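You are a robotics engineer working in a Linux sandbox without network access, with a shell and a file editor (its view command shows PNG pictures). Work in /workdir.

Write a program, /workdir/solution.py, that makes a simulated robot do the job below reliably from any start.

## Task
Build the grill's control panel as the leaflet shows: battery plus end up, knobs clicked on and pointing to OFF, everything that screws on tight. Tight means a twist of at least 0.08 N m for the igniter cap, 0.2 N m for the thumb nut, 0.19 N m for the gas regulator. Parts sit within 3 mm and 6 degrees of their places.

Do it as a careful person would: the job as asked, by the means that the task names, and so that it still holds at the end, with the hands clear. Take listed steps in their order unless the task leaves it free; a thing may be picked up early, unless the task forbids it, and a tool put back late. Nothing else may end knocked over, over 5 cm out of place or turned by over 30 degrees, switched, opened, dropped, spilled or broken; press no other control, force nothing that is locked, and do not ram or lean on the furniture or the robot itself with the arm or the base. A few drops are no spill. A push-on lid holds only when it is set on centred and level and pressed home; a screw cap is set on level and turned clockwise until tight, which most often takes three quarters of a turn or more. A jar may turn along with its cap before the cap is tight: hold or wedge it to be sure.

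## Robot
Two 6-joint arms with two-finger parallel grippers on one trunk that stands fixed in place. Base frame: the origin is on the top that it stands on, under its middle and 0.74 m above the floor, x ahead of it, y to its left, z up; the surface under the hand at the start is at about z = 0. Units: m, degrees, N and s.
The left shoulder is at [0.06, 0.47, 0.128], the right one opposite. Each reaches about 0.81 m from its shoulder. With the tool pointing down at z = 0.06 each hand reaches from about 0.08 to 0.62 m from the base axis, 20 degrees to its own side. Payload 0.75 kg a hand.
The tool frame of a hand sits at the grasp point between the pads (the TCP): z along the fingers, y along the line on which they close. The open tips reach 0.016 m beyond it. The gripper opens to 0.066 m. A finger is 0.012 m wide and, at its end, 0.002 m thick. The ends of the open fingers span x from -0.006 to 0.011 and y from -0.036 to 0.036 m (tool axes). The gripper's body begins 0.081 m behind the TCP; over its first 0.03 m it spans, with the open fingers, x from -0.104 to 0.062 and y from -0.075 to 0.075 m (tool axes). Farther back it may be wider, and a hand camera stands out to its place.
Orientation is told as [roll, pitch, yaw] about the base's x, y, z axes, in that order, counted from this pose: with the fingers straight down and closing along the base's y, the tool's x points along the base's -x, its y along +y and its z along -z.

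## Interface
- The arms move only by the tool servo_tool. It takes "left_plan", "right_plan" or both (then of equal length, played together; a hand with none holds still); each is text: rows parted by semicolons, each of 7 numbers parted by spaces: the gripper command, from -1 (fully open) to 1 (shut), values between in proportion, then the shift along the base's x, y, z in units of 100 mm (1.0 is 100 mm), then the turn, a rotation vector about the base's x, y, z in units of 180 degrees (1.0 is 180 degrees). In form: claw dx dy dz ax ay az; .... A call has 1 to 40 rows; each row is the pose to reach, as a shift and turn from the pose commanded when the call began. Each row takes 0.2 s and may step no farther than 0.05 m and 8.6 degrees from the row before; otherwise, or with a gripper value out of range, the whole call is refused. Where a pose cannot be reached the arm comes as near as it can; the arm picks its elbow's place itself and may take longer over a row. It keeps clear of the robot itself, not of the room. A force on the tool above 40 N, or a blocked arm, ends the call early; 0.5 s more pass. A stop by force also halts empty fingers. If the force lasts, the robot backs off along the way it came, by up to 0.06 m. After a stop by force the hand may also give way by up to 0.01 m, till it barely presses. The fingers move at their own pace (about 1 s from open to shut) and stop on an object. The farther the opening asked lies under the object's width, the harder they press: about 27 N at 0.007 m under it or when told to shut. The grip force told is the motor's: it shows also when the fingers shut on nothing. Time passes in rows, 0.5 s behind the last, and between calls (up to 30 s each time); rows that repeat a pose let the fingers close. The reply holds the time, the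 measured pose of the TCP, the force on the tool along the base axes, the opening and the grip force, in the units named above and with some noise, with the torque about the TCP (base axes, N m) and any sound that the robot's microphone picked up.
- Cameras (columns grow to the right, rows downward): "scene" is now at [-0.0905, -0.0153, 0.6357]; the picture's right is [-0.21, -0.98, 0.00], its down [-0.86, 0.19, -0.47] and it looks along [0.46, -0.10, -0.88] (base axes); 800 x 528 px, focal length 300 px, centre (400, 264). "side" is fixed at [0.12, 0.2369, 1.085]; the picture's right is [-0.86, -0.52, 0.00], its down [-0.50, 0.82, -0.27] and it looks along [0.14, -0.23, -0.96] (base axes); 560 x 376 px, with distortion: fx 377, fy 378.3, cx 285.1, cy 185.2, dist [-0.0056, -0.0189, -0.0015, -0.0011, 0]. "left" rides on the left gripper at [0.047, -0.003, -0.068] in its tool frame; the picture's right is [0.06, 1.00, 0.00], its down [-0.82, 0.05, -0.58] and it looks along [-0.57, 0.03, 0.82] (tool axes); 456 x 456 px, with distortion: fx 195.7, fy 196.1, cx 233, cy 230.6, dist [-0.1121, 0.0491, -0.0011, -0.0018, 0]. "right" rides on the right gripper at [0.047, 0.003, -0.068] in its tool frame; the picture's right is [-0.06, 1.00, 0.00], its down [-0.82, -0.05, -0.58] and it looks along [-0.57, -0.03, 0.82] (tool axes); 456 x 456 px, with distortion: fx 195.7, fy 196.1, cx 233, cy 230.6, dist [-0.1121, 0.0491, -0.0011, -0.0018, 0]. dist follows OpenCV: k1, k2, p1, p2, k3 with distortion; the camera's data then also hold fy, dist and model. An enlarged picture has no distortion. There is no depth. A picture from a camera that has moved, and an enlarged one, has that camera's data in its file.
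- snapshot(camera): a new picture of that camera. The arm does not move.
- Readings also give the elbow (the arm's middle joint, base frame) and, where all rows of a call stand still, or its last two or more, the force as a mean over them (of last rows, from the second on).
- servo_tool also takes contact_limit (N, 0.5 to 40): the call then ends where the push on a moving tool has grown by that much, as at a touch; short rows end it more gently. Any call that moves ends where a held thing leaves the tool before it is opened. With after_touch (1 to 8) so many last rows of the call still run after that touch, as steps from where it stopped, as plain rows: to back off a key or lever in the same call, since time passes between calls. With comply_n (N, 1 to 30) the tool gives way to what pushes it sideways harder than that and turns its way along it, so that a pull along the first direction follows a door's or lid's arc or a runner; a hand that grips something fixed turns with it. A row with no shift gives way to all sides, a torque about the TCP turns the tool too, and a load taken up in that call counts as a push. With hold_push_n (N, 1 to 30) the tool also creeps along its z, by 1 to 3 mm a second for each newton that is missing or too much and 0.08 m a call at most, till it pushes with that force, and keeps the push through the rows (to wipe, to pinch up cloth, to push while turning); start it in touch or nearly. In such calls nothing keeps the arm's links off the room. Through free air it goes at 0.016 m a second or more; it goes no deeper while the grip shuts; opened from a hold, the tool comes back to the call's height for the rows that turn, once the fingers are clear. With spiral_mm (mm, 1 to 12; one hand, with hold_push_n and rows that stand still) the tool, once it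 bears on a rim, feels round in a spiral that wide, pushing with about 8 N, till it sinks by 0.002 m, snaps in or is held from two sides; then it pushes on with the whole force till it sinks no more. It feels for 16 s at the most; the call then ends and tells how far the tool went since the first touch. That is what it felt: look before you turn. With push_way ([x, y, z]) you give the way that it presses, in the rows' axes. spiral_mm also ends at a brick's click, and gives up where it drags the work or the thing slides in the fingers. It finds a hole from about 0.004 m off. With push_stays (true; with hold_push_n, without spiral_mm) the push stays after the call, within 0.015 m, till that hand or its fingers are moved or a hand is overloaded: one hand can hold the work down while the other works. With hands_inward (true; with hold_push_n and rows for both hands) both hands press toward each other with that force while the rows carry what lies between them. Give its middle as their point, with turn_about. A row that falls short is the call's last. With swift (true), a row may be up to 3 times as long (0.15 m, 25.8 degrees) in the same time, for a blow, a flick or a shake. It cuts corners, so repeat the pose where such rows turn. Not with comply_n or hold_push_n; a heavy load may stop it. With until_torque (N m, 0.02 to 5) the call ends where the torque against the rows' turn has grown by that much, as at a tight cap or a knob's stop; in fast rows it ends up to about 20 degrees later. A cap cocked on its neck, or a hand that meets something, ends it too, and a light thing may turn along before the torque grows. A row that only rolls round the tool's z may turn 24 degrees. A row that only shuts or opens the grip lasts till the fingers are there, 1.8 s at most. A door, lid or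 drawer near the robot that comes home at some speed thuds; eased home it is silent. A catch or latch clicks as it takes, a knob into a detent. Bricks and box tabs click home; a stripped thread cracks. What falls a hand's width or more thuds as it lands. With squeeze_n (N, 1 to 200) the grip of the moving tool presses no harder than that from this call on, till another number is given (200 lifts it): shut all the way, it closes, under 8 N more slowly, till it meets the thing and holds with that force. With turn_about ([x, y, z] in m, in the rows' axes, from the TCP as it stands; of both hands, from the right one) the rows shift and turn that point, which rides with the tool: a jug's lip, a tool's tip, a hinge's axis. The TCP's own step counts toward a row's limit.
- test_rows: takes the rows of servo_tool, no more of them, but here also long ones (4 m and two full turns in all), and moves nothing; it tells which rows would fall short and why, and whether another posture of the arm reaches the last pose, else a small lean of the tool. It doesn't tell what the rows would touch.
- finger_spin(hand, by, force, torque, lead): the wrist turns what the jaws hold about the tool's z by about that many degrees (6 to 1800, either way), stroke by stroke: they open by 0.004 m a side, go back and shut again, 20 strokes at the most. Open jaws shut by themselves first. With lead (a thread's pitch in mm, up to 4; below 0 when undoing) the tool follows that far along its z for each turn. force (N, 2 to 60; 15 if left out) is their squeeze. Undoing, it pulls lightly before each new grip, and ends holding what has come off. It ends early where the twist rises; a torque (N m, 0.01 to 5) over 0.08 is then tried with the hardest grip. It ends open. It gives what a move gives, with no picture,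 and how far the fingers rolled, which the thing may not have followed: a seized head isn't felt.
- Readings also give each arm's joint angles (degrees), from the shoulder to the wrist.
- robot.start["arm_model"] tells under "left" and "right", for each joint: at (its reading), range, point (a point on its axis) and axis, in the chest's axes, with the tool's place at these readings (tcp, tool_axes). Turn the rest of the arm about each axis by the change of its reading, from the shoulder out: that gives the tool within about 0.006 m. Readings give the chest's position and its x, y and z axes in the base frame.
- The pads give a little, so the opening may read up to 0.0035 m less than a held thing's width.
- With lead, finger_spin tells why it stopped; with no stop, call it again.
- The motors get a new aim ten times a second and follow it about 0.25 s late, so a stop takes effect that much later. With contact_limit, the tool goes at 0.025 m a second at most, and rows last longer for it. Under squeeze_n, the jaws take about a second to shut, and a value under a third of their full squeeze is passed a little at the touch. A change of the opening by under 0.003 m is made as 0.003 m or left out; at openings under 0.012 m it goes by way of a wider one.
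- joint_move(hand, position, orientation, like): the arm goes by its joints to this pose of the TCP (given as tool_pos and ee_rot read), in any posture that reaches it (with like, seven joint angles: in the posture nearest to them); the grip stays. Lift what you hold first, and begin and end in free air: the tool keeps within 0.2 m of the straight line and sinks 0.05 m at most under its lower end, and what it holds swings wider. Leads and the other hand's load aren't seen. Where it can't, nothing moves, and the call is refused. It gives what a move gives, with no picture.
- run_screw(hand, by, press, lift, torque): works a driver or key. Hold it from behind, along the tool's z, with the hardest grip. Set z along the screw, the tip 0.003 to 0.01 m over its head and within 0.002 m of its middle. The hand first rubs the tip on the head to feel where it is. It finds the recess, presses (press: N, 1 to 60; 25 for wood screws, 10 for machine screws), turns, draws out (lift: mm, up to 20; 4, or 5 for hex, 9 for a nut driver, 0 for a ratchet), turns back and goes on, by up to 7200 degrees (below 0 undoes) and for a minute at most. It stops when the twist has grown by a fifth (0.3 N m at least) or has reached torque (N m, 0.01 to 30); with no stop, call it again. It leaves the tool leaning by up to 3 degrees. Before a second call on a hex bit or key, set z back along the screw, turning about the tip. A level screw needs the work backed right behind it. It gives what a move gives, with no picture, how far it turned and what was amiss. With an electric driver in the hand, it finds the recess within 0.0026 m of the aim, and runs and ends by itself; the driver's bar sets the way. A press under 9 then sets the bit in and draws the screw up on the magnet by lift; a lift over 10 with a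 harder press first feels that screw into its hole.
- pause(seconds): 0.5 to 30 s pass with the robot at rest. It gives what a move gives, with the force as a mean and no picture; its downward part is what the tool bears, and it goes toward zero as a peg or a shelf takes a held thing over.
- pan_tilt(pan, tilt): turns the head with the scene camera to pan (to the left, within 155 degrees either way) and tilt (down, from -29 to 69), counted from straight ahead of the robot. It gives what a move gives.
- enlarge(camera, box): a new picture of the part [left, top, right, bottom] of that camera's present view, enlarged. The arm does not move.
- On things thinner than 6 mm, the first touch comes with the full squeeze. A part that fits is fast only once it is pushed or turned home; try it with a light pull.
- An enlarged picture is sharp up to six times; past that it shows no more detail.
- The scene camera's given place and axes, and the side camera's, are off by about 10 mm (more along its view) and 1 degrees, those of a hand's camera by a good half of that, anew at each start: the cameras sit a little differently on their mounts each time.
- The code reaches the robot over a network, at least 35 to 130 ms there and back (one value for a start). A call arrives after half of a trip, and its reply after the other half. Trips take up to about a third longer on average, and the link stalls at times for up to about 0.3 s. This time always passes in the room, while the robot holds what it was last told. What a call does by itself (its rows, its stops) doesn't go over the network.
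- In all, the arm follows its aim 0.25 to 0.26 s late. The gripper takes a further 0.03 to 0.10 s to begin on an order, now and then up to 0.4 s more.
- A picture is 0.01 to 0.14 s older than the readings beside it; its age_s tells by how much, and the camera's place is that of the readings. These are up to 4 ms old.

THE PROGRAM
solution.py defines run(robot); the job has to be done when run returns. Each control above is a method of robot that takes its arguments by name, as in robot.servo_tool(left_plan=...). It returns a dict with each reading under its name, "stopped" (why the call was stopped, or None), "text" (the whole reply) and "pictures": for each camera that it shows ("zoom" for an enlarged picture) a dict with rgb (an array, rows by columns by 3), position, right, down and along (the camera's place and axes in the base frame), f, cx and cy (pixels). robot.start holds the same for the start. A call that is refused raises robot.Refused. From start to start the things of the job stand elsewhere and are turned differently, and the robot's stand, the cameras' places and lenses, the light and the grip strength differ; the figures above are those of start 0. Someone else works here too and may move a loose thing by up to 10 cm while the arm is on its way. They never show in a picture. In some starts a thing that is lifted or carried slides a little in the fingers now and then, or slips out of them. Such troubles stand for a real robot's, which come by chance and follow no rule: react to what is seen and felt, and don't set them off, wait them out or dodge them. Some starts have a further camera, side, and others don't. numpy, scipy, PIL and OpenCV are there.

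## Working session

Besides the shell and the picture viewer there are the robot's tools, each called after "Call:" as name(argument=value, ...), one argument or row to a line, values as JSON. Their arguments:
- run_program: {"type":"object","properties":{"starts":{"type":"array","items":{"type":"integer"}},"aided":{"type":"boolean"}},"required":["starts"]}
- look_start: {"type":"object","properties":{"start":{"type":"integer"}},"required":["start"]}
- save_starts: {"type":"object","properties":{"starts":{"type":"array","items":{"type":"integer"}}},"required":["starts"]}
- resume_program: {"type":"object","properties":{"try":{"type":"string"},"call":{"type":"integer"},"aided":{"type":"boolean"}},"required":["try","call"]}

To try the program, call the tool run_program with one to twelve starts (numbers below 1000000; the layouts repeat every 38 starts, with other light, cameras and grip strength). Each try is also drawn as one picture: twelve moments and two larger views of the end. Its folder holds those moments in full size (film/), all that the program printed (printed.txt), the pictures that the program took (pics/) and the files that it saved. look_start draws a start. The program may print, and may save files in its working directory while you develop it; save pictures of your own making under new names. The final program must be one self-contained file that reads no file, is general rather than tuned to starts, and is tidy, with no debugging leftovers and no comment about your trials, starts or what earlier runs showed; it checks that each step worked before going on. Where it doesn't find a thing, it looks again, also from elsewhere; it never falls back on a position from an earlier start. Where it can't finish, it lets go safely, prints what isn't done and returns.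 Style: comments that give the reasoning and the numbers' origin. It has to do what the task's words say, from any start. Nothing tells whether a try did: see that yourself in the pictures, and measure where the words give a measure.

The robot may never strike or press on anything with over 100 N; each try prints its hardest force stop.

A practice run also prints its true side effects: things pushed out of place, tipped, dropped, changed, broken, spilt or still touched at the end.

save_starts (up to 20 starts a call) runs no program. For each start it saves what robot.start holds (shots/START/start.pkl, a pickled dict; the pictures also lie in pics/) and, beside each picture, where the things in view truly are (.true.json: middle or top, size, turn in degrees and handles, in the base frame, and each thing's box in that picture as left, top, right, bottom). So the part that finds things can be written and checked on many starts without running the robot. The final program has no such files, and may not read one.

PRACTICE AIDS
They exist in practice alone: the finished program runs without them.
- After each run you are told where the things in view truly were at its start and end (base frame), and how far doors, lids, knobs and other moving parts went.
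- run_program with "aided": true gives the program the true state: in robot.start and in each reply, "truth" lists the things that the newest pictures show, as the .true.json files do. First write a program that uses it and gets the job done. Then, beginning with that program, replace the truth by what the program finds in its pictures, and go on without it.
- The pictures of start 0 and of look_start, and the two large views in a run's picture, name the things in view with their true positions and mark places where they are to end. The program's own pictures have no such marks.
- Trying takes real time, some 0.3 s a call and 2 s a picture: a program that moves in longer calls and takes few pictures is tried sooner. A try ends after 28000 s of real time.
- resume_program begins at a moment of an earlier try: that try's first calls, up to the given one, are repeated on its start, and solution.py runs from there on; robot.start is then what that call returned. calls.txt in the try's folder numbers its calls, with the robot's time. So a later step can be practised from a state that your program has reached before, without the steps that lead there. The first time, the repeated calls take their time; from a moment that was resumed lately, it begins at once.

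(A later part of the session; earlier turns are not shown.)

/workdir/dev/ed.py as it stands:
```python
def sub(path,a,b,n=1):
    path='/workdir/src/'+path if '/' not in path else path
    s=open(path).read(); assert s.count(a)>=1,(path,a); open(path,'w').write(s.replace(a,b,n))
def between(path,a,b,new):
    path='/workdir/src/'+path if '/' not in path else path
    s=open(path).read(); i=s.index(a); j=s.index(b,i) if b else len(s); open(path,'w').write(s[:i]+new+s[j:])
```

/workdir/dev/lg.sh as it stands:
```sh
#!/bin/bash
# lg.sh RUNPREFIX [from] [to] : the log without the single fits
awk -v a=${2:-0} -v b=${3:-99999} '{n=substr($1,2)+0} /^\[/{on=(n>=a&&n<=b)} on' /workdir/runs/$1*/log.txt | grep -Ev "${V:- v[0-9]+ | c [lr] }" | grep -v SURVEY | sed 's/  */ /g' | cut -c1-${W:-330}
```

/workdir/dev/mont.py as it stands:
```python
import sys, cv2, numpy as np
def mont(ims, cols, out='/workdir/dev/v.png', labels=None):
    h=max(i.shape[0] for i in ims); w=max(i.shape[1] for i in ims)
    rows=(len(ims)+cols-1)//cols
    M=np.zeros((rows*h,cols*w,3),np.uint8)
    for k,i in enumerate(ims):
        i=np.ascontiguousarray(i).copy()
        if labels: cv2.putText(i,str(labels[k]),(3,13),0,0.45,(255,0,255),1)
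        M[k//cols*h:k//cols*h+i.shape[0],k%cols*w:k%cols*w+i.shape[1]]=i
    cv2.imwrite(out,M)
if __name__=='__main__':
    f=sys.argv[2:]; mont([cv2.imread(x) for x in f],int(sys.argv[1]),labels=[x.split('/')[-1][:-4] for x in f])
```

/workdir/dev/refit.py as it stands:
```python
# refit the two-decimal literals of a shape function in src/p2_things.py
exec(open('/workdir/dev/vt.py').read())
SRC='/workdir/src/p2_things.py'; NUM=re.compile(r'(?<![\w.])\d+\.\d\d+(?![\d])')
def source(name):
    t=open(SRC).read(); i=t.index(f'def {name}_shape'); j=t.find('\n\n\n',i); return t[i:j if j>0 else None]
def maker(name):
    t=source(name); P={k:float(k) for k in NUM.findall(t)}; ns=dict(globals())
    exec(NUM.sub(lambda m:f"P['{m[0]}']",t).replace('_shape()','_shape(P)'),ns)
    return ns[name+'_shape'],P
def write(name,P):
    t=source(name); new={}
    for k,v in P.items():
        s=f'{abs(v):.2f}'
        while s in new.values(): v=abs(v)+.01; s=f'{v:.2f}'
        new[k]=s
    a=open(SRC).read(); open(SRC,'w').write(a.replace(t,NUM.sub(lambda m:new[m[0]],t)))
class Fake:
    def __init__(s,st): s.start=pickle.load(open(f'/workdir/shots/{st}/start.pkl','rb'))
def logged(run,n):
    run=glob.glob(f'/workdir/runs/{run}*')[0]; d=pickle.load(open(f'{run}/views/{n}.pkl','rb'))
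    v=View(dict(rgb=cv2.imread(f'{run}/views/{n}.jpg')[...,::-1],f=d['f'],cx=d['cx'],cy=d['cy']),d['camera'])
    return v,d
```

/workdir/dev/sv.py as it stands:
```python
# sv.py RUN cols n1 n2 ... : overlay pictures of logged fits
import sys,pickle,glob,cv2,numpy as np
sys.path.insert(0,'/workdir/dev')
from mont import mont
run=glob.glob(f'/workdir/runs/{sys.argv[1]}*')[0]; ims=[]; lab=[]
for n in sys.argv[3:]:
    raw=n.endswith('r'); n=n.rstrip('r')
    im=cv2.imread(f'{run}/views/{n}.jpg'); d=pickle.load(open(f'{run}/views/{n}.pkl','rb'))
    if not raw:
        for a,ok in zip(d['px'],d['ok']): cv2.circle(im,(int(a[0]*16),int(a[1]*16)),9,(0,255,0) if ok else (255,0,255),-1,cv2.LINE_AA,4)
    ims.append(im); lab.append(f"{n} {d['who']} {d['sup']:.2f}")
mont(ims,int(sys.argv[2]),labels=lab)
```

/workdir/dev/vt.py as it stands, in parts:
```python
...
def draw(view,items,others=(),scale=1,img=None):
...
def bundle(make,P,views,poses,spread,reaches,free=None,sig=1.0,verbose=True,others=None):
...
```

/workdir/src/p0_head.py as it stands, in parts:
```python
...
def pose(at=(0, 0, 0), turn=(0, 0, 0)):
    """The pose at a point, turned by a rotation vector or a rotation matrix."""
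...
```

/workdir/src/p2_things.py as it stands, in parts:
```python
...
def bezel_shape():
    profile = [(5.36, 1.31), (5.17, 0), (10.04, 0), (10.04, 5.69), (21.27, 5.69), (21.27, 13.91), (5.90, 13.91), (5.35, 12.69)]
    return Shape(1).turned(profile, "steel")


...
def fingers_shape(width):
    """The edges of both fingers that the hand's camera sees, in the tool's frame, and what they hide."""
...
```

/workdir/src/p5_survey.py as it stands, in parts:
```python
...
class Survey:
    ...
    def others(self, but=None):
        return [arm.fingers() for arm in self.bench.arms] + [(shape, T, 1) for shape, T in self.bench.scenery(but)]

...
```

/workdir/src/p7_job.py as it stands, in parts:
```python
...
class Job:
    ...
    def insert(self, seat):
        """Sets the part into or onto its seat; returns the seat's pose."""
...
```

View /workdir/dev/v.png

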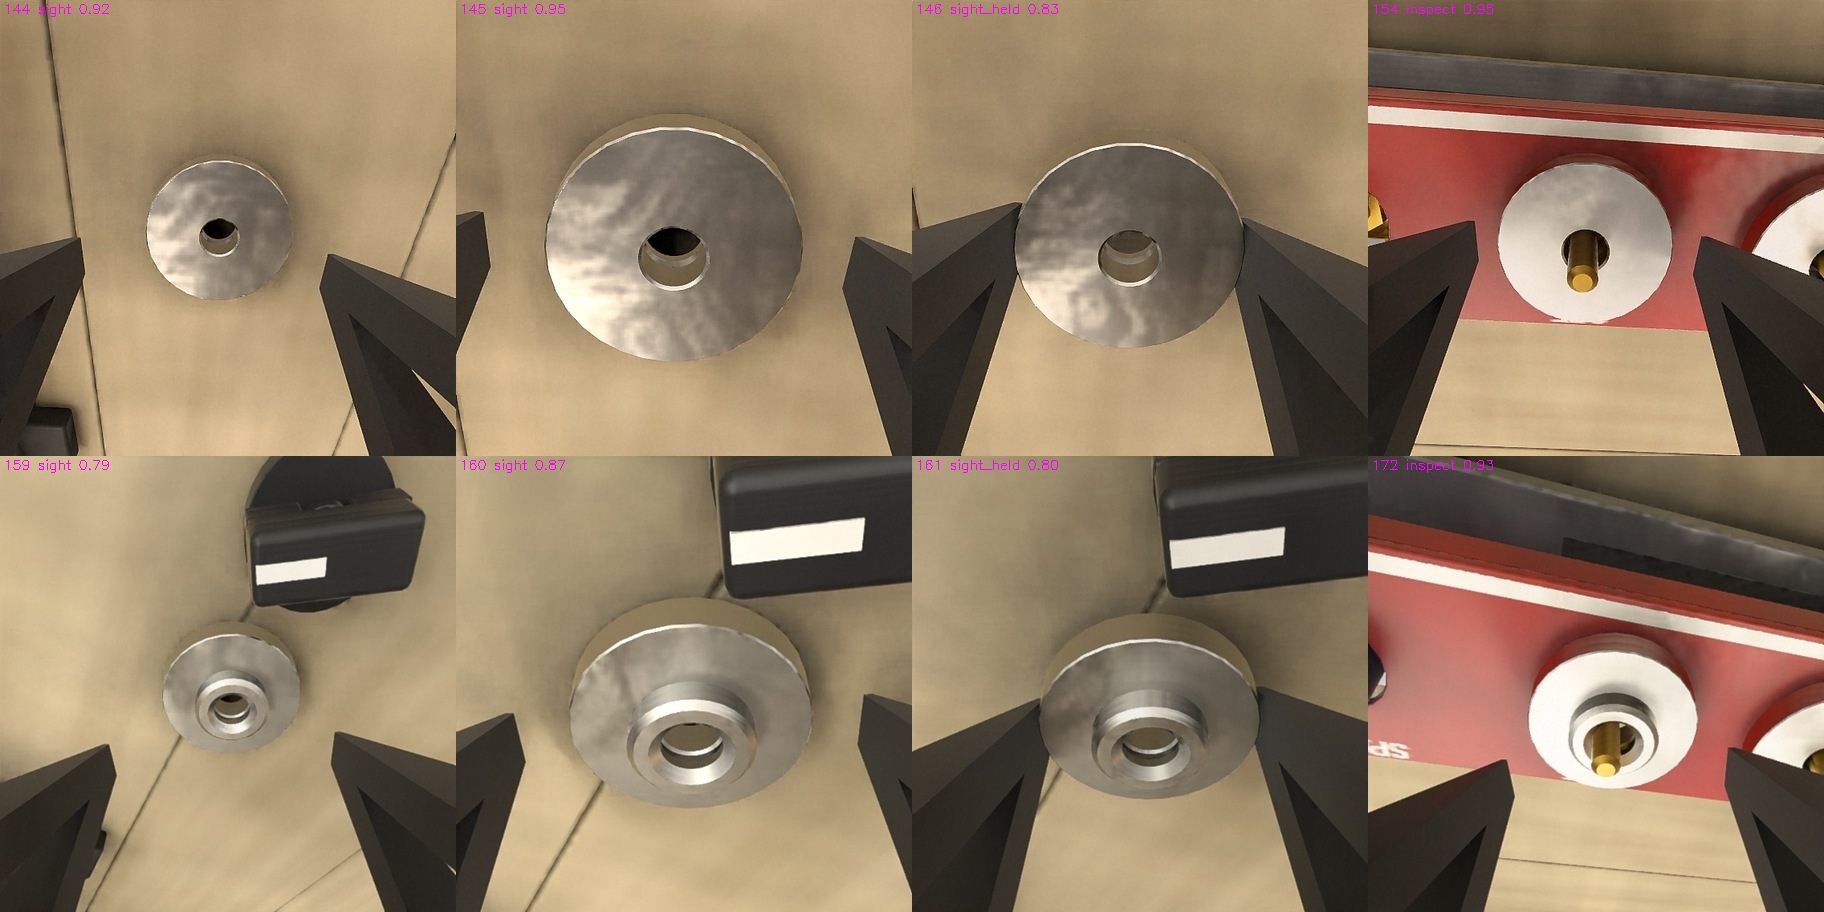

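```bash
cd /workdir && python3 - <<'EOF'
import sys; sys.path.insert(0,'dev')
from ed import *
sub('p2_things.py','[(5.36, 1.31), (5.17, 0), (10.04, 0), (10.04, 5.69), (21.27, 5.69), (21.27, 13.91), (5.90, 13.91), (5.35, 12.69)]',
 '[(5.30, 5.01), (5.30, 2.41), (7.40, 0), (9.00, 0), (10.30, 1.30), (10.30, 5.99), (21.27, 5.99), (21.27, 13.91),\n               (5.90, 13.91), (5.35, 12.69)]')
EOF
cat > dev/t46.py <<'EOF'
exec(open('/workdir/dev/refit.py').read())
mk,P=maker('bezel'); views=[];poses=[];others=[]
for n in (159,160,161,163,166,169):
    v,d=logged('037_start11',n); views.append([v]); poses.append(d['T']@pose(Z*19.9,X*180)); others.append([(fingers_shape(round(d['width'])),pose() if d['who']=='sight_held' else d['tool'],2)])
for n in (144,145,146,148,151,154):
    v,d=logged('037_start11',n); views.append([v]); poses.append(d['T']); others.append([(fingers_shape(round(d['width'])),pose() if d['who']=='sight_held' else d['tool'],2)])
P,poses=bundle(mk,P,views,poses,[3,3,3,1,1,4],(8,6,5,4,3,2,2),sig=.7,others=others,free=[k for k in P if k not in('21.27','13.91')])
pickle.dump(P,open('/workdir/dev/Q_bezel.pkl','wb'))
mont([draw(v[0],[(mk(P),T)],o) for v,T,o in zip(views[:8],poses,others)],4)
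EOF
OMP_NUM_THREADS=1 python3 dev/t46.py; grep -n "thumb nut" runs/036_start9/log.txt | grep PICK | cut -c1-150
```

```text
5.30=5.30(±0.7), 5.01=5.01(±0.7), 2.41=2.41(±0.7), 7.40=7.44, 9.00=9.98, 10.30=11.11, 1.30=1.39, 5.99=5.84, 5.90=5.94, 5.35=5.35(±0.7), 12.69=12.69(±0.7)
support [0.88 0.93 0.88 0.92 0.92 0.93 0.88 0.91 0.83 0.97 0.98 0.93]
290:[603] PICK thumb nut right final False cost 37.79 w 24.5 [ 529.5 -352.5    0.2] tilt 0.33 q [ 14.1  32.4  83.   -0.2  64.3 134.2]
295:[608] PICK thumb nut right final False cost 39.53 w 24.5 [ 245.9 -196.     0.4] tilt 0.01 q [ 52.2   8.1 123.    6.6  48.5  92.8]
322:[629] PICK thumb nut left final True cost 20.38 w 24.5 [260.1 -39.4   0.9] tilt 0.22 q [-68.5  46.   58.    0.1  76.2 -53.6]
451:[731] PICK thumb nut right final False cost 246.38 w 24.5 [ 530.6 -353.3   16.7] tilt 179.71 q [-1.8 29.7 98.7 49.7 53.5 71.8]
478:[752] PICK thumb nut right final False cost 139.11 w 24.5 [ 534.4 -274.4   14.5] tilt 90.59 q [ 7.3 49.8 59.5 35.5 88.3 60.7]
483:[757] PICK thumb nut right final False cost 153.65 w 24.5 [ 533.4 -274.6   12.7] tilt 94.8 q [ 6.7 52.  57.1 37.5 91.1 59.1]
492:[767] PICK thumb nut right final False cost 134.38 w 24.5 [ 536.2 -274.8   16.9] tilt 89.41 q [   6.9   50.8   57.7   37.9   90.8 -119.4]
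519:[788] PICK thumb nut right final True cost 15.14 w 24.5 [ 541.6 -278.7    2.7] tilt 0.04 q [ 21.6  38.9  70.9   0.   70.2 141.5]
```

View /workdir/dev/v.png

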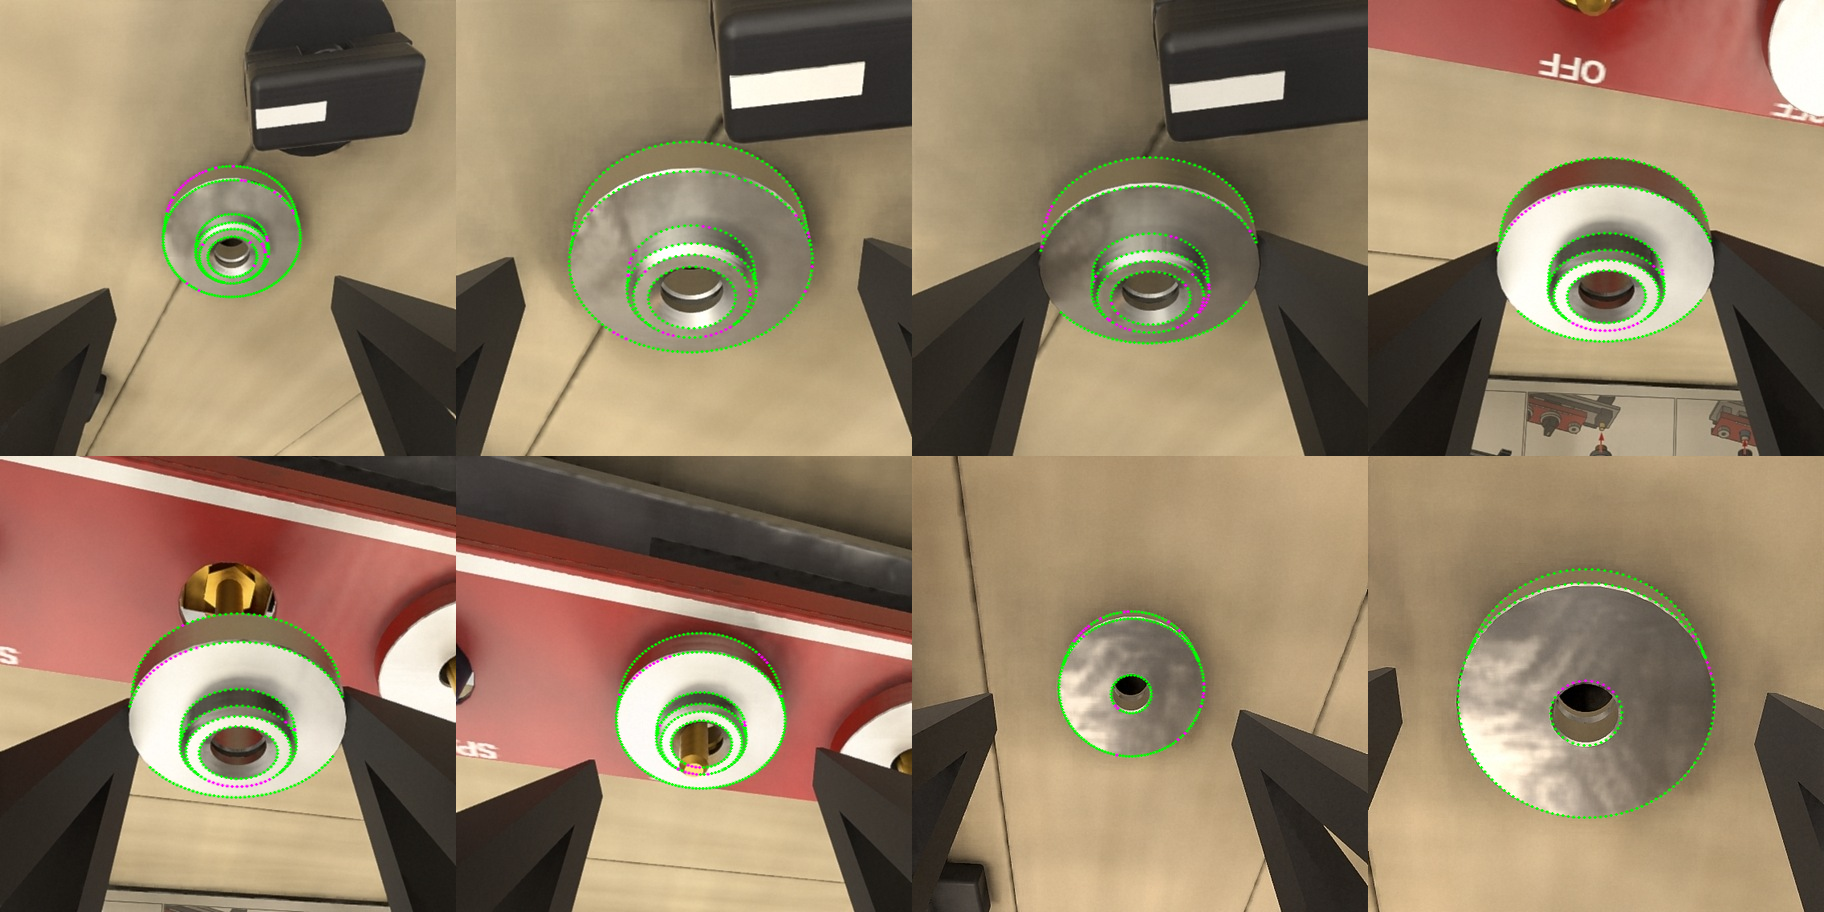

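```bash
cd /workdir && python3 - <<'EOF'
exec(open('/workdir/dev/refit.py').read())
write('bezel',pickle.load(open('/workdir/dev/Q_bezel.pkl','rb')))
EOF
V=" v[0-9]+ |test_rows|riddles" W=200 dev/lg.sh 037_start12 190 330 | grep -v "  c " | cut -c1-190 | head -90
```

```text
[195] PICK valve left final True cost 27.39 w 23.5 [327.8 21.3 20.8] tilt 0.33 q [-58.9 38.6 65.4 0.2 76.4 -64.5]
[196] c l 1 at [312. 513.5 261.3] cmd-read [-17.2 -23. 29.9 0.6 -0.2 -0.4] F [ 2.9 -0.1 1.9] w 43.3 el 103.1
[197] c l 16 at [331.9 26.7 117. ] cmd-read [-14.1 -23.5 27.9 -0.1 0.1 -0.1] F [-0.4 -1.5 2.9] w 43.3 el 57.2
[198] replan [315.1 19.8 45.8] tilt 118.91 TRUE [ 4.3 12.6 51. ] foot 17 yaw 0 tilt 13
[199] c l 15 at [317.8 513.5 256.8] cmd-read [-21.1 -22.2 29.5 0.6 -0. -0.3] F [5.1 1.3 2.7] w 43.3 el 102.9
[201] PICK valve right final False cost 230.61 w 7 [315.1 19.8 45.8] tilt 118.91 q [53.3 51.3 46.5 16.4 81.8 49.7]
[202] c r 1 at [ 323.7 -520.7 261.2] cmd-read [-0.1 -0.9 -1.9 -0.9 0.1 -0.2] F [1. 0.1 0.2] w 27.0 el 103.0
[203] c r 18 at [353.8 31.5 105.2] cmd-read [1.5 1. 3.1 0.2 0. 0.3] F [3.3 4.6 2.1] w 27.0 el 33.7
[204] replan [331.1 21. 59.4] tilt 157.12 TRUE [ 4.3 12.6 51. ] foot 17 yaw 0 tilt 13
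[205] c r 18 at [ 325.9 -520.1 253.6] cmd-read [-1.5 -1.5 0.3 -1. 0. -0.4] F [ 5.9 -0.3 1.3] w 27.0 el 103.8
[207] PICK valve left final False cost 111.01 w 23.5 [ 34.2 145.3 0.4] tilt 0.24 q [-73.1 3. 137.1 -54.2 43. -64.2]
[208] c l 1 at [315.4 513.2 256.8] cmd-read [-18.7 -21.9 29.5 0.6 -0.2 -0.3] F [2.8 0.5 0.6] w 43.3 el 103.3
[209] c l 15 at [ 43.9 153.6 93.5] cmd-read [-18. -26.3 27.6 -0.5 0.6 -0.5] F [ 0.1 -1.6 3.4] w 43.3 el 133.2
[211] c l 2 at [ 46.8 151.7 86.1] cmd-read [-16.9 -26.3 28.4 -0.6 0.6 -0.5] F [ 1.8 -2. 1.8] w 43.3 el 133.2
[212] c l 6 at [ 48.2 149.1 39.5] cmd-read [-17.5 -24. 26.5 -0.6 0.6 -0.6] F [ 0.2 -0.7 2.5] w 43.3 el 136.2
[214] c l 2 at [ 47.4 151.8 33.7] cmd-read [-17.1 -24.9 25.8 -0.2 0.5 -0.3] F [ 0.4 -1.6 3.6] w 43.3 el 137.2
[215] c l 2 at [ 47.9 151.2 31.9] cmd-read [-16.4 -28.2 28.7 -0.7 0.1 -0.6] F [-1.1 4.6 1.1] w 43.3 el 137.0
[216] c l 1 at [ 48.9 149.5 32.1] cmd-read [-17.4 -26.5 28.5 -0.8 0.3 -0.9] F [1.3 3.5 5.6] w 23.2 el 136.6
[217] c l 4 at [ 47.3 151.8 40.3] cmd-read [-16.2 -29.4 35.2 -1.8 0.1 -0.6] F [-1.6 0. -7.4] w 23.2 el 136.4
[218] held True [ 0.6 0. -0.8 -0.1 0.1 0.6] w 23.2 true-est [ 3. -0.5 3.4] 0
[218] picked w 23.2 F 29.2 hold-nominal [ 0.6 0. -0.8 -0.1 0.1 0.6]
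[218] SETDOWN [440. 300. 0.] tilt 0.0
[219] c l 17 at [445.9 308.2 62.2] cmd-read [-15.8 -23.8 26.8 -0.6 0. -0.7] F [ 0.5 -0.1 1.7] w 23.2 el 85.6
[220] held True [ 0.8 0.1 -0.6 -0.2 0.3 0.5] w 23.2 true-est [-0.8 4. 3.4] 0
[221] c l 2 at [446.4 308.9 37.6] cmd-read [-15.6 -22.7 26.2 -0.4 0.1 -0.8] F [ 0.7 -0.2 2.5] w 23.2 el 86.9
[222] c l 4 at [446.9 308.6 35.3] cmd-read [-15.9 -22. 20.7 -0. 0.1 -0.9] F [-1.1 0.9 13.6] w 23.2 el 87.0
[223] c l 2 at [447.1 308.6 35.3] cmd-read [-15.9 -23. 26.2 -0.4 0. -1. ] F [-4. 0.1 7.3] w 23.2 el 87.0
[224] c l 1 at [446.5 308.7 35.4] cmd-read [-15.3 -23.1 26.1 -0.4 -0.2 -0.9] F [-3.9 0.5 -1. ] w 33.1 el 87.0
[225] c l 7 at [446.6 309.3 84.5] cmd-read [-13.4 -23.8 42. -0.6 -1.8 -0.6] F [ 0.9 -0.1 -5.1] w 33.1 el 83.6
[226] set [ 0. -0.9 2.9 -0.2 0.1 0.5] tilt 0.24 TRUE [-267.3 144.7 31. ] foot 0 yaw 40 tilt 0
[228] PICK valve left final True cost 28.04 w 23.5 [440. 299.1 2.9] tilt 0.24 q [-26.1 19.3 102.2 5.4 57.1 -74.4]
[229] c l 1 at [446.9 309.3 86.3] cmd-read [-13.7 -23.8 40.2 -0.5 -1.7 -0.6] F [-0.1 0.3 -4.1] w 43.3 el 83.4
[230] c l 10 at [439.4 305.8 99.1] cmd-read [-16. -25. 26.9 0.2 0.1 -0.6] F [0.9 0.7 1.7] w 43.3 el 96.8
[232] c l 2 at [439.1 305.8 86.2] cmd-read [-17. -25.2 27.1 0.1 0.5 -0.3] F [ 0.9 -0.1 2.4] w 43.3 el 97.9
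[233] c l 6 at [438. 305.7 37.4] cmd-read [-16.6 -24.5 27.1 0.1 0.5 -0.1] F [0.4 0. 3.9] w 43.3 el 101.9
[235] c l 2 at [438.5 306.3 31.5] cmd-read [-16.6 -24.8 28.5 -0.1 0.1 -0.6] F [-1.3 1. 1. ] w 43.3 el 101.9
[236] c l 1 at [438.4 306.8 31. ] cmd-read [-16.5 -25.3 29. -0.1 0.1 -0.6] F [ 2.4 -1.1 4.4] w 23.2 el 102.1
[237] c l 5 at [438. 306.8 39.8] cmd-read [-12.6 -27.6 41.2 -1. -1.3 -0.7] F [ 1. -0.4 -5.2] w 23.2 el 101.3
[238] held True [-0. -0. -1.9 0.3 -0.2 0.4] w 23.2 true-est [0.4 2.3 1.6] 0
[238] picked w 23.2 F 28.7 hold-nominal [-0. -0. -1.9 0.3 -0.2 0.4]
[238] ALIGN [ 5. 0. 20.] q [-60.9 37.1 68.5 4.8 72.8 -67.8]
[239] c l 12 at [366.4 29.3 134.9] cmd-read [-19. -25.3 38. -0.3 -0.2 -0.6] F [ 2.4 -3.8 1.7] w 23.2 el 51.1
[240] held True [ 0.2 -0. -2.1 0.3 -0.3 0.5] w 23.2 true-est [0.2 1.1 1.2] 1
[242] c l 8 at [323.1 18.1 82.1] cmd-read [ -9.1 -17.6 18.6 1.1 0.4 0.4] F [-0.5 -2.9 17.3] w 23.2 el 64.2
[243] held True [ 0.2 0.1 -2.1 -0.2 -0.1 0.5] w 23.2 true-est [0.7 0.6 1.2] 0
[244] c l 7 at [318.9 15.6 78.9] cmd-read [ 5. -6.3 5.3 2.5 0.7 1.9] F [-7.5 -1.2 27. ] w 23.6 el 66.7
[245] c l 7 at [321. 16.2 74.1] cmd-read [16. 4. -3.2 3.9 1. 3.3] F [-13.6 1.2 29.7] w 23.6 el 67.0
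[246] c l 7 at [323. 16.8 67.6] cmd-read [24.9 13.7 -5.2 4.8 1.1 4.4] F [-12.4 -2.2 30.4] w 23.6 el 66.8
[247] c l 9 at [323.1 18.3 66.5] cmd-read [33.8 21.8 -4.6 5. 0.8 5.6] F [-17.4 -0.8 28.2] w 23.6 el 66.5
[248] ! servo_tool {} (left hand): the arm was blocked; the commanded pose is now the {'stops so far': '1'}
[248] c l 9 at [322.6 19.4 66.3] cmd-read [43.2 28.9 -5.3 5.4 0.7 6.8] F [ 0.8 -1. 1.2] w 23.2 el 67.0
[248] SETBACK the left arm fell short: stopped in row 7 (left hand): the arm was blocked; the commanded pose is now the measured one TRUE [ 11.7 -13.3 80. ] foot 46 yaw 0 tilt 13
[248] RECOVER
[248] SETDOWN [439.9 300.1 0.1] tilt 0.22
[249] ! servo_tool {} {'stops so far': '1'}
[249] c l 14 at [441.2 302.1 66.4] cmd-read [ 43.8 31.7 -12.1 6.4 0.7 7.1] F [0. 0.2 2.3] w 23.2 el 102.3
[250] held True [ 1.6 0.3 -11.2 -1.8 -13.8 0.4] w 23.2 true-est [ 2.2 2.4 -1. ] 14
[251] ! servo_tool {} {'stops so far': '1'}
[251] c l 4 at [447.5 304.4 26.1] cmd-read [ 46. 30.7 -10.7 7.4 0.2 5.3] F [-3.9 2. 0.3] w 23.2 el 91.8
[252] ! servo_tool {} {'stops so far': '1'}
[252] c l 5 at [450.1 304.1 18.7] cmd-read [ 41.3 32.1 -14.3 7.6 0.7 5.4] F [ 4.3 -1. 7.6] w 23.2 el 92.1
[253] ! servo_tool {} {'stops so far': '1'}
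[253] c l 2 at [450.2 304.1 18.6] cmd-read [ 43.9 31.1 -11.2 7.7 0.4 5.4] F [ 0.6 -0.5 7.1] w 23.2 el 92.1
[254] ! servo_tool {} {'stops so far': '1'}
[254] c l 1 at [450.3 303.9 18.7] cmd-read [ 43.8 31.3 -11.3 7.8 0.4 5.4] F [ 0. -0.1 0. ] w 33.4 el 92.1
[255] ! servo_tool {} {'stops so far': '1'}
[255] c l 7 at [450.3 304.4 68.8] cmd-read [46.2 30.2 2.4 7.2 -1. 5.3] F [ 1.1 -0.6 -3.9] w 33.4 el 88.3
[256] set [ 2.3 -0.8 2. -0.5 -0.1 0.7] tilt 0.38 TRUE [-262.8 149.3 31. ] foot 0 yaw -4 tilt 0
[257] ! servo_tool {} {'stops so far': '1'}
[257] c l 10 at [314.2 512.8 261.6] cmd-read [ 38.7 33.1 -10.2 7.3 1.1 6.5] F [5.1 0.7 2. ] w 33.4 el 102.6
[259] ! pan_tilt {'pan': -6.784881943355215, 'tilt': 56.38238489140557} {'stops so far': '1'}
[269] ! pan_tilt {'pan': 67.68776637171368, 'tilt': 49.496844823867356} {'stops so far': '1'}
[273] ! pan_tilt {'pan': -49.802382051773655, 'tilt': 51.01501110574424} {'stops so far': '1'}
[281] ! pan_tilt {'pan': 31.448840158190265, 'tilt': 68.0} {'stops so far': '1'}
[302] PICK valve left final True cost 19.16 w 23.5 [440.5 299.4 0.3] tilt 0.24 q [-23.9 20.7 100.5 -0.1 58.6 -25.1]
[303] ! servo_tool {} {'stops so far': '1'}
[303] c l 1 at [311. 514.1 262.4] cmd-read [ 41.9 31.8 -11. 6.9 1.1 6.3] F [ 0.1 1.1 -0.3] w 43.3 el 102.9
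[304] ! servo_tool {} {'stops so far': '1'}
[304] c l 10 at [443.8 305.2 95.4] cmd-read [ 42.1 28.8 -14. 6.9 0.7 6.6] F [ 1.2 -0.2 3.1] w 43.3 el 94.9
[306] ! servo_tool {} {'stops so far': '1'}
[306] c l 2 at [442.8 302.9 85.7] cmd-read [ 42.2 30.1 -13. 6.9 0.7 6.4] F [0.1 0.8 2.7] w 43.3 el 95.2
[307] ! servo_tool {} {'stops so far': '1'}
[307] c l 6 at [442.3 303.5 38.5] cmd-read [ 43.3 31.8 -13.8 6.8 0.4 6.4] F [-0.8 0. 2.2] w 43.3 el 99.2
[309] ! servo_tool {} {'stops so far': '1'}
[309] c l 2 at [443.4 303.6 33.6] cmd-read [ 43.1 33.2 -14.3 7. 0.6 6.2] F [ 0. -0.2 2.8] w 43.3 el 100.1
[310] ! servo_tool {} {'stops so far': '1'}
[310] c l 1 at [443. 304. 32.5] cmd-read [ 43.5 32.8 -13.2 7. 0.7 6.2] F [ 1.5 -0.3 5.5] w 23.2 el 100.4
[311] ! servo_tool {} {'stops so far': '1'}
[311] c l 5 at [441.8 305. 38. ] cmd-read [48.5 30.1 2.6 6. -1.4 6.3] F [ 1.5 0.2 -6.7] w 23.2 el 99.7
[312] held True [ 0.4 0.1 -0.3 -0.2 0.4 0.1] w 23.2 true-est [2.2 2.6 1.4] 1
```

```bash
cd /workdir && V=" v[0-9]+ | c [lr] |riddles" W=260 dev/lg.sh 037_start8 395 545 | head -40; echo; V=" v[0-9]+ | c [lr] |riddles" W=260 dev/lg.sh 037_start9 440 600 | head -12
```

```text
[397] tighten [0.0, 0.13, 0.11, 0.18, 0.22, 0.17, 0.14, 0.05] w 23.5 walk [-3.6 -2.7] TRUE [-110. 0.1 66. ] foot 59 yaw 173 tilt 0
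[408] tighten [0.0, 0.15, 0.19, 0.24, 0.3, 0.34] w 23.4 walk [-4.3 -3.8] TRUE [-110. 0.1 66. ] foot 59 yaw 167 tilt 0
[414] tighten [0.0, 0.31] w 23.4 walk [-0.8 -2. ] TRUE [-110. 0.1 66. ] foot 59 yaw 166 tilt 0
[419] inspected [-0.3 -0. 2. -0. -0. 0. ] misfit 0.04
[419] MOUNTED thumb nut TRUE [-110. 0.1 66. ] foot 59 yaw 166 tilt 0
[419] STATE 6 t None
[422] PICK thumb nut right final False cost 485.37 w 24.5 [ 254.8 -578.9 15.6] tilt 103.19 q [-30. -10.7 145.1 0. 45.7 -29.1]
[425] replan [ 263. -601.6 15.5] tilt 110.6 TRUE [ 466.5 -136.9 8. ] foot 0 yaw 164 tilt 0
[427] PICK thumb nut right final False cost 188.83 w 24.5 [ 263. -601.6 15.5] tilt 110.6 q [-38.6 -11.6 146.8 9. 38. -44.6]
[430] replan [ 251. -582.4 17.8] tilt 114.85 TRUE [ 466.5 -136.9 8. ] foot 0 yaw 164 tilt 0
[432] PICK thumb nut right final False cost 190.28 w 24.5 [ 251. -582.4 17.8] tilt 114.85 q [-38.3 -17.4 152.2 12.3 36.2 -46.7]
[435] replan [ 244.3 -563.7 8.3] tilt 59.16 TRUE [ 466.5 -136.9 8. ] foot 0 yaw 164 tilt 0
[437] PICK thumb nut right final False cost 107.5 w 24.5 [ 244.3 -563.7 8.3] tilt 59.16 q [-17.7 9.9 127. -8.6 72.3 -11.8]
[440] replan [ 258.9 -548.3 12.3] tilt 88.1 TRUE [ 466.5 -136.9 8. ] foot 0 yaw 164 tilt 0
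[441] ! test_rows {} {'right hand would fall short': "row 29, 30 (row 29: the arm would meet the robot's body; short by 0.012 m and 0.0 degrees; no clear posture reaches the last pose from here; it does w"}
[442] ! test_rows {} {'right hand would fall short': "row 28, 29, 30 (row 28: the arm would meet the robot's body; short by 0.008 m and 0.0 degrees; no clear posture reaches the last pose from here; it do"}
[444] PICK thumb nut right final False cost 485.27 w 24.5 [ 258.9 -548.3 12.3] tilt 88.1 q [-22.2 -12.5 147. -0. 45.5 -21.9]
[447] replan [ 263.5 -568.4 15.6] tilt 110.3 TRUE [ 466.5 -136.9 8. ] foot 0 yaw 164 tilt 0
[449] PICK thumb nut right final False cost 188.79 w 24.5 [ 263.5 -568.4 15.6] tilt 110.3 q [-30.7 -15.2 150.2 7.4 37.4 -35.5]
[452] replan [ 250.7 -585.5 17.9] tilt 114.32 TRUE [ 466.5 -136.9 8. ] foot 0 yaw 164 tilt 0
[454] PICK thumb nut right final False cost 190.06 w 24.5 [ 250.7 -585.5 17.9] tilt 114.32 q [-39.1 -17.1 151.9 12.5 36.3 -47.7]
[457] replan [ 243.5 -603.4 8.3] tilt 59.0 TRUE [ 466.5 -136.9 8. ] foot 0 yaw 164 tilt 0
[459] PICK thumb nut right final False cost 107.58 w 24.5 [ 243.5 -603.4 8.3] tilt 59.0 q [-24.3 11.8 124.1 -11.9 72.5 -16.8]
[462] replan [ 258.1 -619.7 12.2] tilt 88.18 TRUE [ 466.5 -136.9 8. ] foot 0 yaw 164 tilt 0
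[463] ! test_rows {} {'right hand would fall short': 'row 26, 27, 28, 29, 30 (row 26: joint 6 at its end (1 is at the shoulder); short by 0.002 m and 39.0 degrees; another posture of the arm reaches the l'}
[465] PICK thumb nut right final False cost 175.99 w 24.5 [ 258.1 -619.7 12.2] tilt 88.18 q [ -59.9 -13.7 155.9 52.6 32.7 -103.1]
[468] replan [ 243.5 -604. 18.8] tilt 131.73 TRUE [ 466.5 -136.9 8. ] foot 0 yaw 164 tilt 0
[470] PICK thumb nut right final False cost 199.46 w 24.5 [ 243.5 -604. 18.8] tilt 131.73 q [-49.3 -17.1 153.8 24.7 33.5 -67.7]
[473] replan [ 242.4 -587.4 8.3] tilt 53.08 TRUE [ 466.5 -136.9 8. ] foot 0 yaw 164 tilt 0
[475] PICK thumb nut right final False cost 103.13 w 24.5 [ 242.4 -587.4 8.3] tilt 53.08 q [-22.4 8.4 127.5 -10.2 69.8 -15.8]
[478] replan [ 257.8 -602.5 12.3] tilt 91.02 TRUE [ 466.5 -136.9 8. ] foot 0 yaw 164 tilt 0
[479] ! test_rows {} {'right hand would fall short': 'row 25, 26, 27, 28, 29, 30 (row 25: joint 6 at its end (1 is at the shoulder); short by 0.003 m and 37.0 degrees; another posture of the arm reaches t'}
[481] PICK thumb nut right final False cost 176.68 w 24.5 [ 257.8 -602.5 12.3] tilt 91.02 q [ -59.9 -16.1 160. 60.1 32.7 -110.2]
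[484] replan [ 242.2 -603.4 18.9] tilt 133.98 TRUE [ 466.5 -136.9 8. ] foot 0 yaw 164 tilt 0
[486] PICK thumb nut right final False cost 201.01 w 24.5 [ 242.2 -603.4 18.9] tilt 133.98 q [-49.4 -17.3 154. 24.7 33.5 -67.9]
[489] replan [ 259. -575.7 17.8] tilt 127.45 TRUE [ 466.5 -136.9 8. ] foot 0 yaw 164 tilt 0
[491] PICK thumb nut right final False cost 196.37 w 24.5 [ 259. -575.7 17.8] tilt 127.45 q [-39. -18.9 155.4 21.7 30.9 -55.4]
[494] replan [ 243.4 -576.1 8.3] tilt 58.06 TRUE [ 466.5 -136.9 8. ] foot 0 yaw 164 tilt 0
[496] PICK thumb nut right final False cost 106.67 w 24.5 [ 243.4 -576.1 8.3] tilt 58.06 q [-19.9 10.3 126.4 -9.7 72.3 -13.4]
[499] replan [ 258.9 -560.8 12.3] tilt 88.65 TRUE [ 466.5 -136.9 8. ] foot 0 yaw 164 tilt 0

[440] ! servo_tool {} {'stops so far': '1, the hardest at 40 N'}
[440] tighten [0.0, 0.09, 0.13, 0.06, 0.17, 0.26, 0.3, 0.34] w 23.4 walk [-0.9 0.5] TRUE [-110. 0.9 66. ] foot 59 yaw 166 tilt 0
[441] ! servo_tool {} {'stops so far': '1, the hardest at 40 N'}
[442] ! servo_tool {} {'stops so far': '1, the hardest at 40 N'}
[443] ! servo_tool {} {'stops so far': '1, the hardest at 40 N'}
[444] ! servo_tool {} {'stops so far': '1, the hardest at 40 N'}
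[445] ! servo_tool {} {'stops so far': '1, the hardest at 40 N'}
[446] ! servo_tool {} {'stops so far': '1, the hardest at 40 N'}
[447] ! servo_tool {} {'stops so far': '1, the hardest at 40 N'}
[448] ! servo_tool {} {'stops so far': '1, the hardest at 40 N'}
[448] tighten [0.0, 0.26, 0.37] w 23.4 walk [-0.3 -0.7] TRUE [-110. 0.9 66. ] foot 59 yaw 163 tilt 0
[449] ! servo_tool {} {'stops so far': '1, the hardest at 40 N'}
```

```bash
cd /workdir && grep -E "SURVEY" runs/037_start8/log.txt | cut -c1-600 | head -3; grep -E "^\[(425|430|435|440|447|452)\]    v" runs/037_start8/log.txt; grep -E "SURVEY" runs/037_start9/log.txt | cut -c1-600 | head -3;  V=" v[0-9]+ | c [lr] |riddles|  ! " W=200 dev/lg.sh 037_start9 455 552 | head -14;  grep -E "^\[4[5-7].\]    v" runs/037_start9/log.txt
```

```text
[71] SURVEY [('panel', 462, -97, 0), ('knob', 256, -373, 0), ('thumb nut', 257, -569, 0), ('knob', 334, -395, 0), ('stand', 343, -333, 0), ('igniter cap', 526, -340, 0), ('bezel', 137, -19, 0), ('battery', 215, -173, 0), ('thumb nut', 531, -180, 0), ('igniter', 106, 274, 1), ('bezel', 214, 371, 1), ('valve', 175, 136, 0), ('bezel', 346, 334, 1), ('valve', 374, 203, 0), ('regulator', 465, 165, 0), ('valve', 340, 445, 0), ('knob', 234, -254, 3)] MISSING []
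[187] SURVEY [('valve', 344, -142, 0), ('panel', 462, -97, 0), ('knob', 256, -373, 0), ('thumb nut', 257, -569, 0), ('knob', 334, -395, 0), ('stand', 343, -333, 0), ('igniter cap', 526, -340, 0), ('bezel', 137, -19, 0), ('battery', 216, -173, 0), ('thumb nut', 531, -180, 0), ('igniter', 106, 274, 1), ('bezel', 214, 371, 1), ('bezel', 346, 334, 1), ('regulator', 465, 165, 0), ('knob', 238, -257, 0)] MISSING []
[529] SURVEY [('knob', 256, -373, 0), ('thumb nut', 195, -536, 0), ('knob', 334, -395, 0), ('stand', 343, -332, 0), ('igniter cap', 526, -340, 0), ('bezel', 137, -19, 0), ('battery', 215, -173, 0), ('bezel', 214, 371, 1), ('bezel', 346, 334, 1), ('regulator', 465, 165, 0), ('knob', 234, -254, 3)] MISSING []
[425]    v125 sight sup 0.29 168 moved [  8.1 -18.   -0.1  -0.   -0.2   1. ]
[430]    v126 sight sup 0.3 187 moved [-0.   9.3 -0.1 -0.  -0.3 -0.6]
[435]    v127 sight sup 0.31 171 moved [  9.4 -19.8  -0.   -0.   -0.3   0.6]
[440]    v128 sight sup 0.12 162 moved [12.4 14.6 -0.   0.  -0.  -1. ]
[447]    v129 sight sup 0.12 154 moved [  9.4 -16.1   0.1  -0.   -0.   -0.4]
[452]    v130 sight sup 0.27 186 moved [-0.2  9.7 -0.6 -0.  -0.5 -0.4]
[82] SURVEY [('panel', 480, 27, 0), ('knob', 136, -307, 0), ('knob', 330, -319, 0), ('thumb nut', 246, -197, 0), ('thumb nut', 399, -474, 0), ('bezel', 208, -123, 0), ('knob', 222, -53, 0), ('stand', 356, -233, 0), ('igniter cap', 329, -173, 0), ('battery', 537, 6, 0), ('bezel', 183, 358, 1), ('valve', 247, 298, 0), ('igniter', 401, 308, 0), ('bezel', 220, 156, 0), ('valve', 439, 390, 0), ('valve', 310, 482, 0), ('regulator', 384, 526, 0)] MISSING []
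[217] SURVEY [('valve', 358, -1, 1), ('panel', 480, 28, 0), ('knob', 136, -307, 0), ('knob', 330, -319, 0), ('thumb nut', 246, -197, 0), ('thumb nut', 399, -474, 0), ('bezel', 208, -123, 0), ('knob', 222, -53, 0), ('stand', 352, -233, 0), ('igniter cap', 329, -173, 0), ('battery', 537, 6, 0), ('bezel', 183, 358, 1), ('bezel', 220, 156, 0), ('igniter', 401, 308, 0), ('regulator', 384, 526, 0)] MISSING []
[585] SURVEY [('knob', 136, -307, 0), ('knob', 330, -319, 0), ('bezel', 208, -123, 0), ('knob', 222, -53, 0), ('stand', 352, -233, 0), ('igniter cap', 329, -173, 0), ('thumb nut', 300, 2, 0), ('battery', 537, 6, 0), ('bezel', 183, 358, 1), ('bezel', 220, 156, 1), ('regulator', 384, 526, 0)] MISSING []
[455] PICK thumb nut left final False cost 483.25 w 24.5 [252.9 54.3 12.3] tilt 80.44 q [-63.7 28.7 88.5 0. 62.7 -63.8]
[458] replan [258.7 65.6 17.8] tilt 108.91 TRUE [ 61.9 -61.1 8. ] foot 0 yaw -123 tilt 0
[460] PICK thumb nut left final False cost 483.46 w 24.5 [258.7 65.6 17.8] tilt 108.91 q [-64.5 26. 93. 0. 61. -64.5]
[463] replan [270.2 41.5 12.3] tilt 113.28 TRUE [ 61.9 -61.1 8. ] foot 0 yaw -123 tilt 0
[465] PICK thumb nut left final False cost 188.57 w 24.5 [270.2 41.5 12.3] tilt 113.28 q [-66.9 29.6 88.3 6.4 59.9 -70. ]
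[468] replan [270.2 19.2 12.2] tilt 114.55 TRUE [ 61.9 -61.1 8. ] foot 0 yaw -123 tilt 0
[470] PICK thumb nut left final False cost 189.93 w 24.5 [270.2 19.2 12.2] tilt 114.55 q [-67.9 33.2 82. 6.3 62.7 -70.5]
[473] replan [256.9 17. 17.8] tilt 114.08 TRUE [ 61.9 -61.1 8. ] foot 0 yaw -123 tilt 0
[475] PICK thumb nut left final False cost 191.2 w 24.5 [256.9 17. 17.8] tilt 114.08 q [-69.5 32.3 82.5 6.3 63.3 -72.1]
[478] replan [267.3 -3.7 15.6] tilt 118.24 TRUE [ 61.9 -61.1 8. ] foot 0 yaw -123 tilt 0
[480] PICK thumb nut left final False cost 194.82 w 24.5 [267.3 -3.7 15.6] tilt 118.24 q [-69.2 36.8 74.9 6.1 66.3 -71.5]
[483] replan [256.2 7.1 17.8] tilt 115.21 TRUE [ 61.9 -61.1 8. ] foot 0 yaw -123 tilt 0
[485] PICK thumb nut left final False cost 192.8 w 24.5 [256.2 7.1 17.8] tilt 115.21 q [-70. 33.9 79.6 6.2 64.6 -72.4]
[488] replan [267.7 -9.4 15.5] tilt 118.05 TRUE [ 61.9 -61.1 8. ] foot 0 yaw -123 tilt 0
[452]    v119 sight_work sup 0.81 1003 moved [-0.4 -0.5  0.6 -0.1  0.1  0.1]
[453]    v120 inspect sup 0.83 155 moved [-0.4  0.5  1.1 -0.1 -0.1  0. ]
[453]    v121 inspect sup 0.83 155 moved [-0.5  0.7 -3.4 -0.1 -0.   0. ]
[453]    v122 inspect sup 0.28 155 moved [-0.2  0.2 -0.8 -0.  -0.   0. ]
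[453]    v123 inspect sup 0.84 155 moved [-0.4  0.6 -2.5 -0.3 -0.4  0. ]
[453]    v124 inspect sup 0.29 155 moved [-0.3  0.2 -0.5 -0.6  1.4 -0. ]
[458]    v125 sight sup 0.17 213 moved [  3.3 -12.5   0.1   0.   -0.1  -1.1]
[463]    v126 sight sup 0.35 185 moved [ 9.4 10.3 -0.1  0.  -0.6  0.7]
[468]    v127 sight sup 0.57 179 moved [ -0.1 -22.3  -0.   -0.   -1.3  -0.2]
[473]    v128 sight sup 0.38 135 moved [-0.  -7.9  0.  -0.   0.3  0.1]
[478]    v129 sight sup 0.35 187 moved [  9.3 -14.    0.3  -0.   -0.2   1. ]
```

```bash
cd /workdir && python3 dev/sv.py 037_start8 4 125 126 127 128 && cp dev/v.png dev/v2.png && python3 dev/sv.py 037_start9 4 125 126 127 128 && python3 -c "
import cv2,numpy as np
cv2.imwrite('/workdir/dev/v.png',np.vstack([cv2.imread('/workdir/dev/v2.png'),cv2.imread('/workdir/dev/v.png')]))"; grep -E "PICK thumb" runs/037_start8/log.txt | head -2 | cut -c1-140;  grep -E "PICK thumb" runs/037_start9/log.txt | head -3 | cut -c1-140; grep -E "replan" runs/037_start9/log.txt | head -3 | cut -c1-140;grep -E "replan" runs/037_start8/log.txt | head -3 | cut -c1-140
```

```text
[291] PICK thumb nut right final False cost 46.1 w 24.5 [ 256.6 -569.4    0.2] tilt 0.19 q [-27.   -5.7 141.    0.2  49.6   2.9]
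[299] PICK thumb nut right final False cost 47.76 w 24.5 [ 530.9 -180.5    0.2] tilt 0.15 q [ 33.8  45.9  58.5  -5.2  74.6 -99.9]
[312] PICK thumb nut right final False cost 38.89 w 24.5 [ 398.8 -474.3    0.3] tilt 0.33 q [ -0.6  12.8 115.9  -0.2  56.   -0.4]
[335] PICK thumb nut left final True cost 18.6 w 24.5 [240.   40.3   0.8] tilt 0.21 q [ -67.1   29.4   88.3   -0.2   62.4 -157. ]
[341] PICK thumb nut right final False cost 41.43 w 24.5 [ 245.6 -197.1    0.2] tilt 0.1 q [ 55.6   8.3 122.5  -0.   49.1  85.7]
[338]  replan [252.9  54.3  12.3] tilt 80.44 TRUE [ 62.9 -62.1   8. ] foot 0 yaw -121 tilt 0
[458]  replan [258.7  65.6  17.8] tilt 108.91 TRUE [ 61.9 -61.1   8. ] foot 0 yaw -123 tilt 0
[463]  replan [270.2  41.5  12.3] tilt 113.28 TRUE [ 61.9 -61.1   8. ] foot 0 yaw -123 tilt 0
[294]  replan [ 254.8 -578.9   15.6] tilt 103.19 TRUE [ 466.9 -131.8    8. ] foot 0 yaw 165 tilt 0
[425]  replan [ 263.  -601.6   15.5] tilt 110.6 TRUE [ 466.5 -136.9    8. ] foot 0 yaw 164 tilt 0
[430]  replan [ 251.  -582.4   17.8] tilt 114.85 TRUE [ 466.5 -136.9    8. ] foot 0 yaw 164 tilt 0
```

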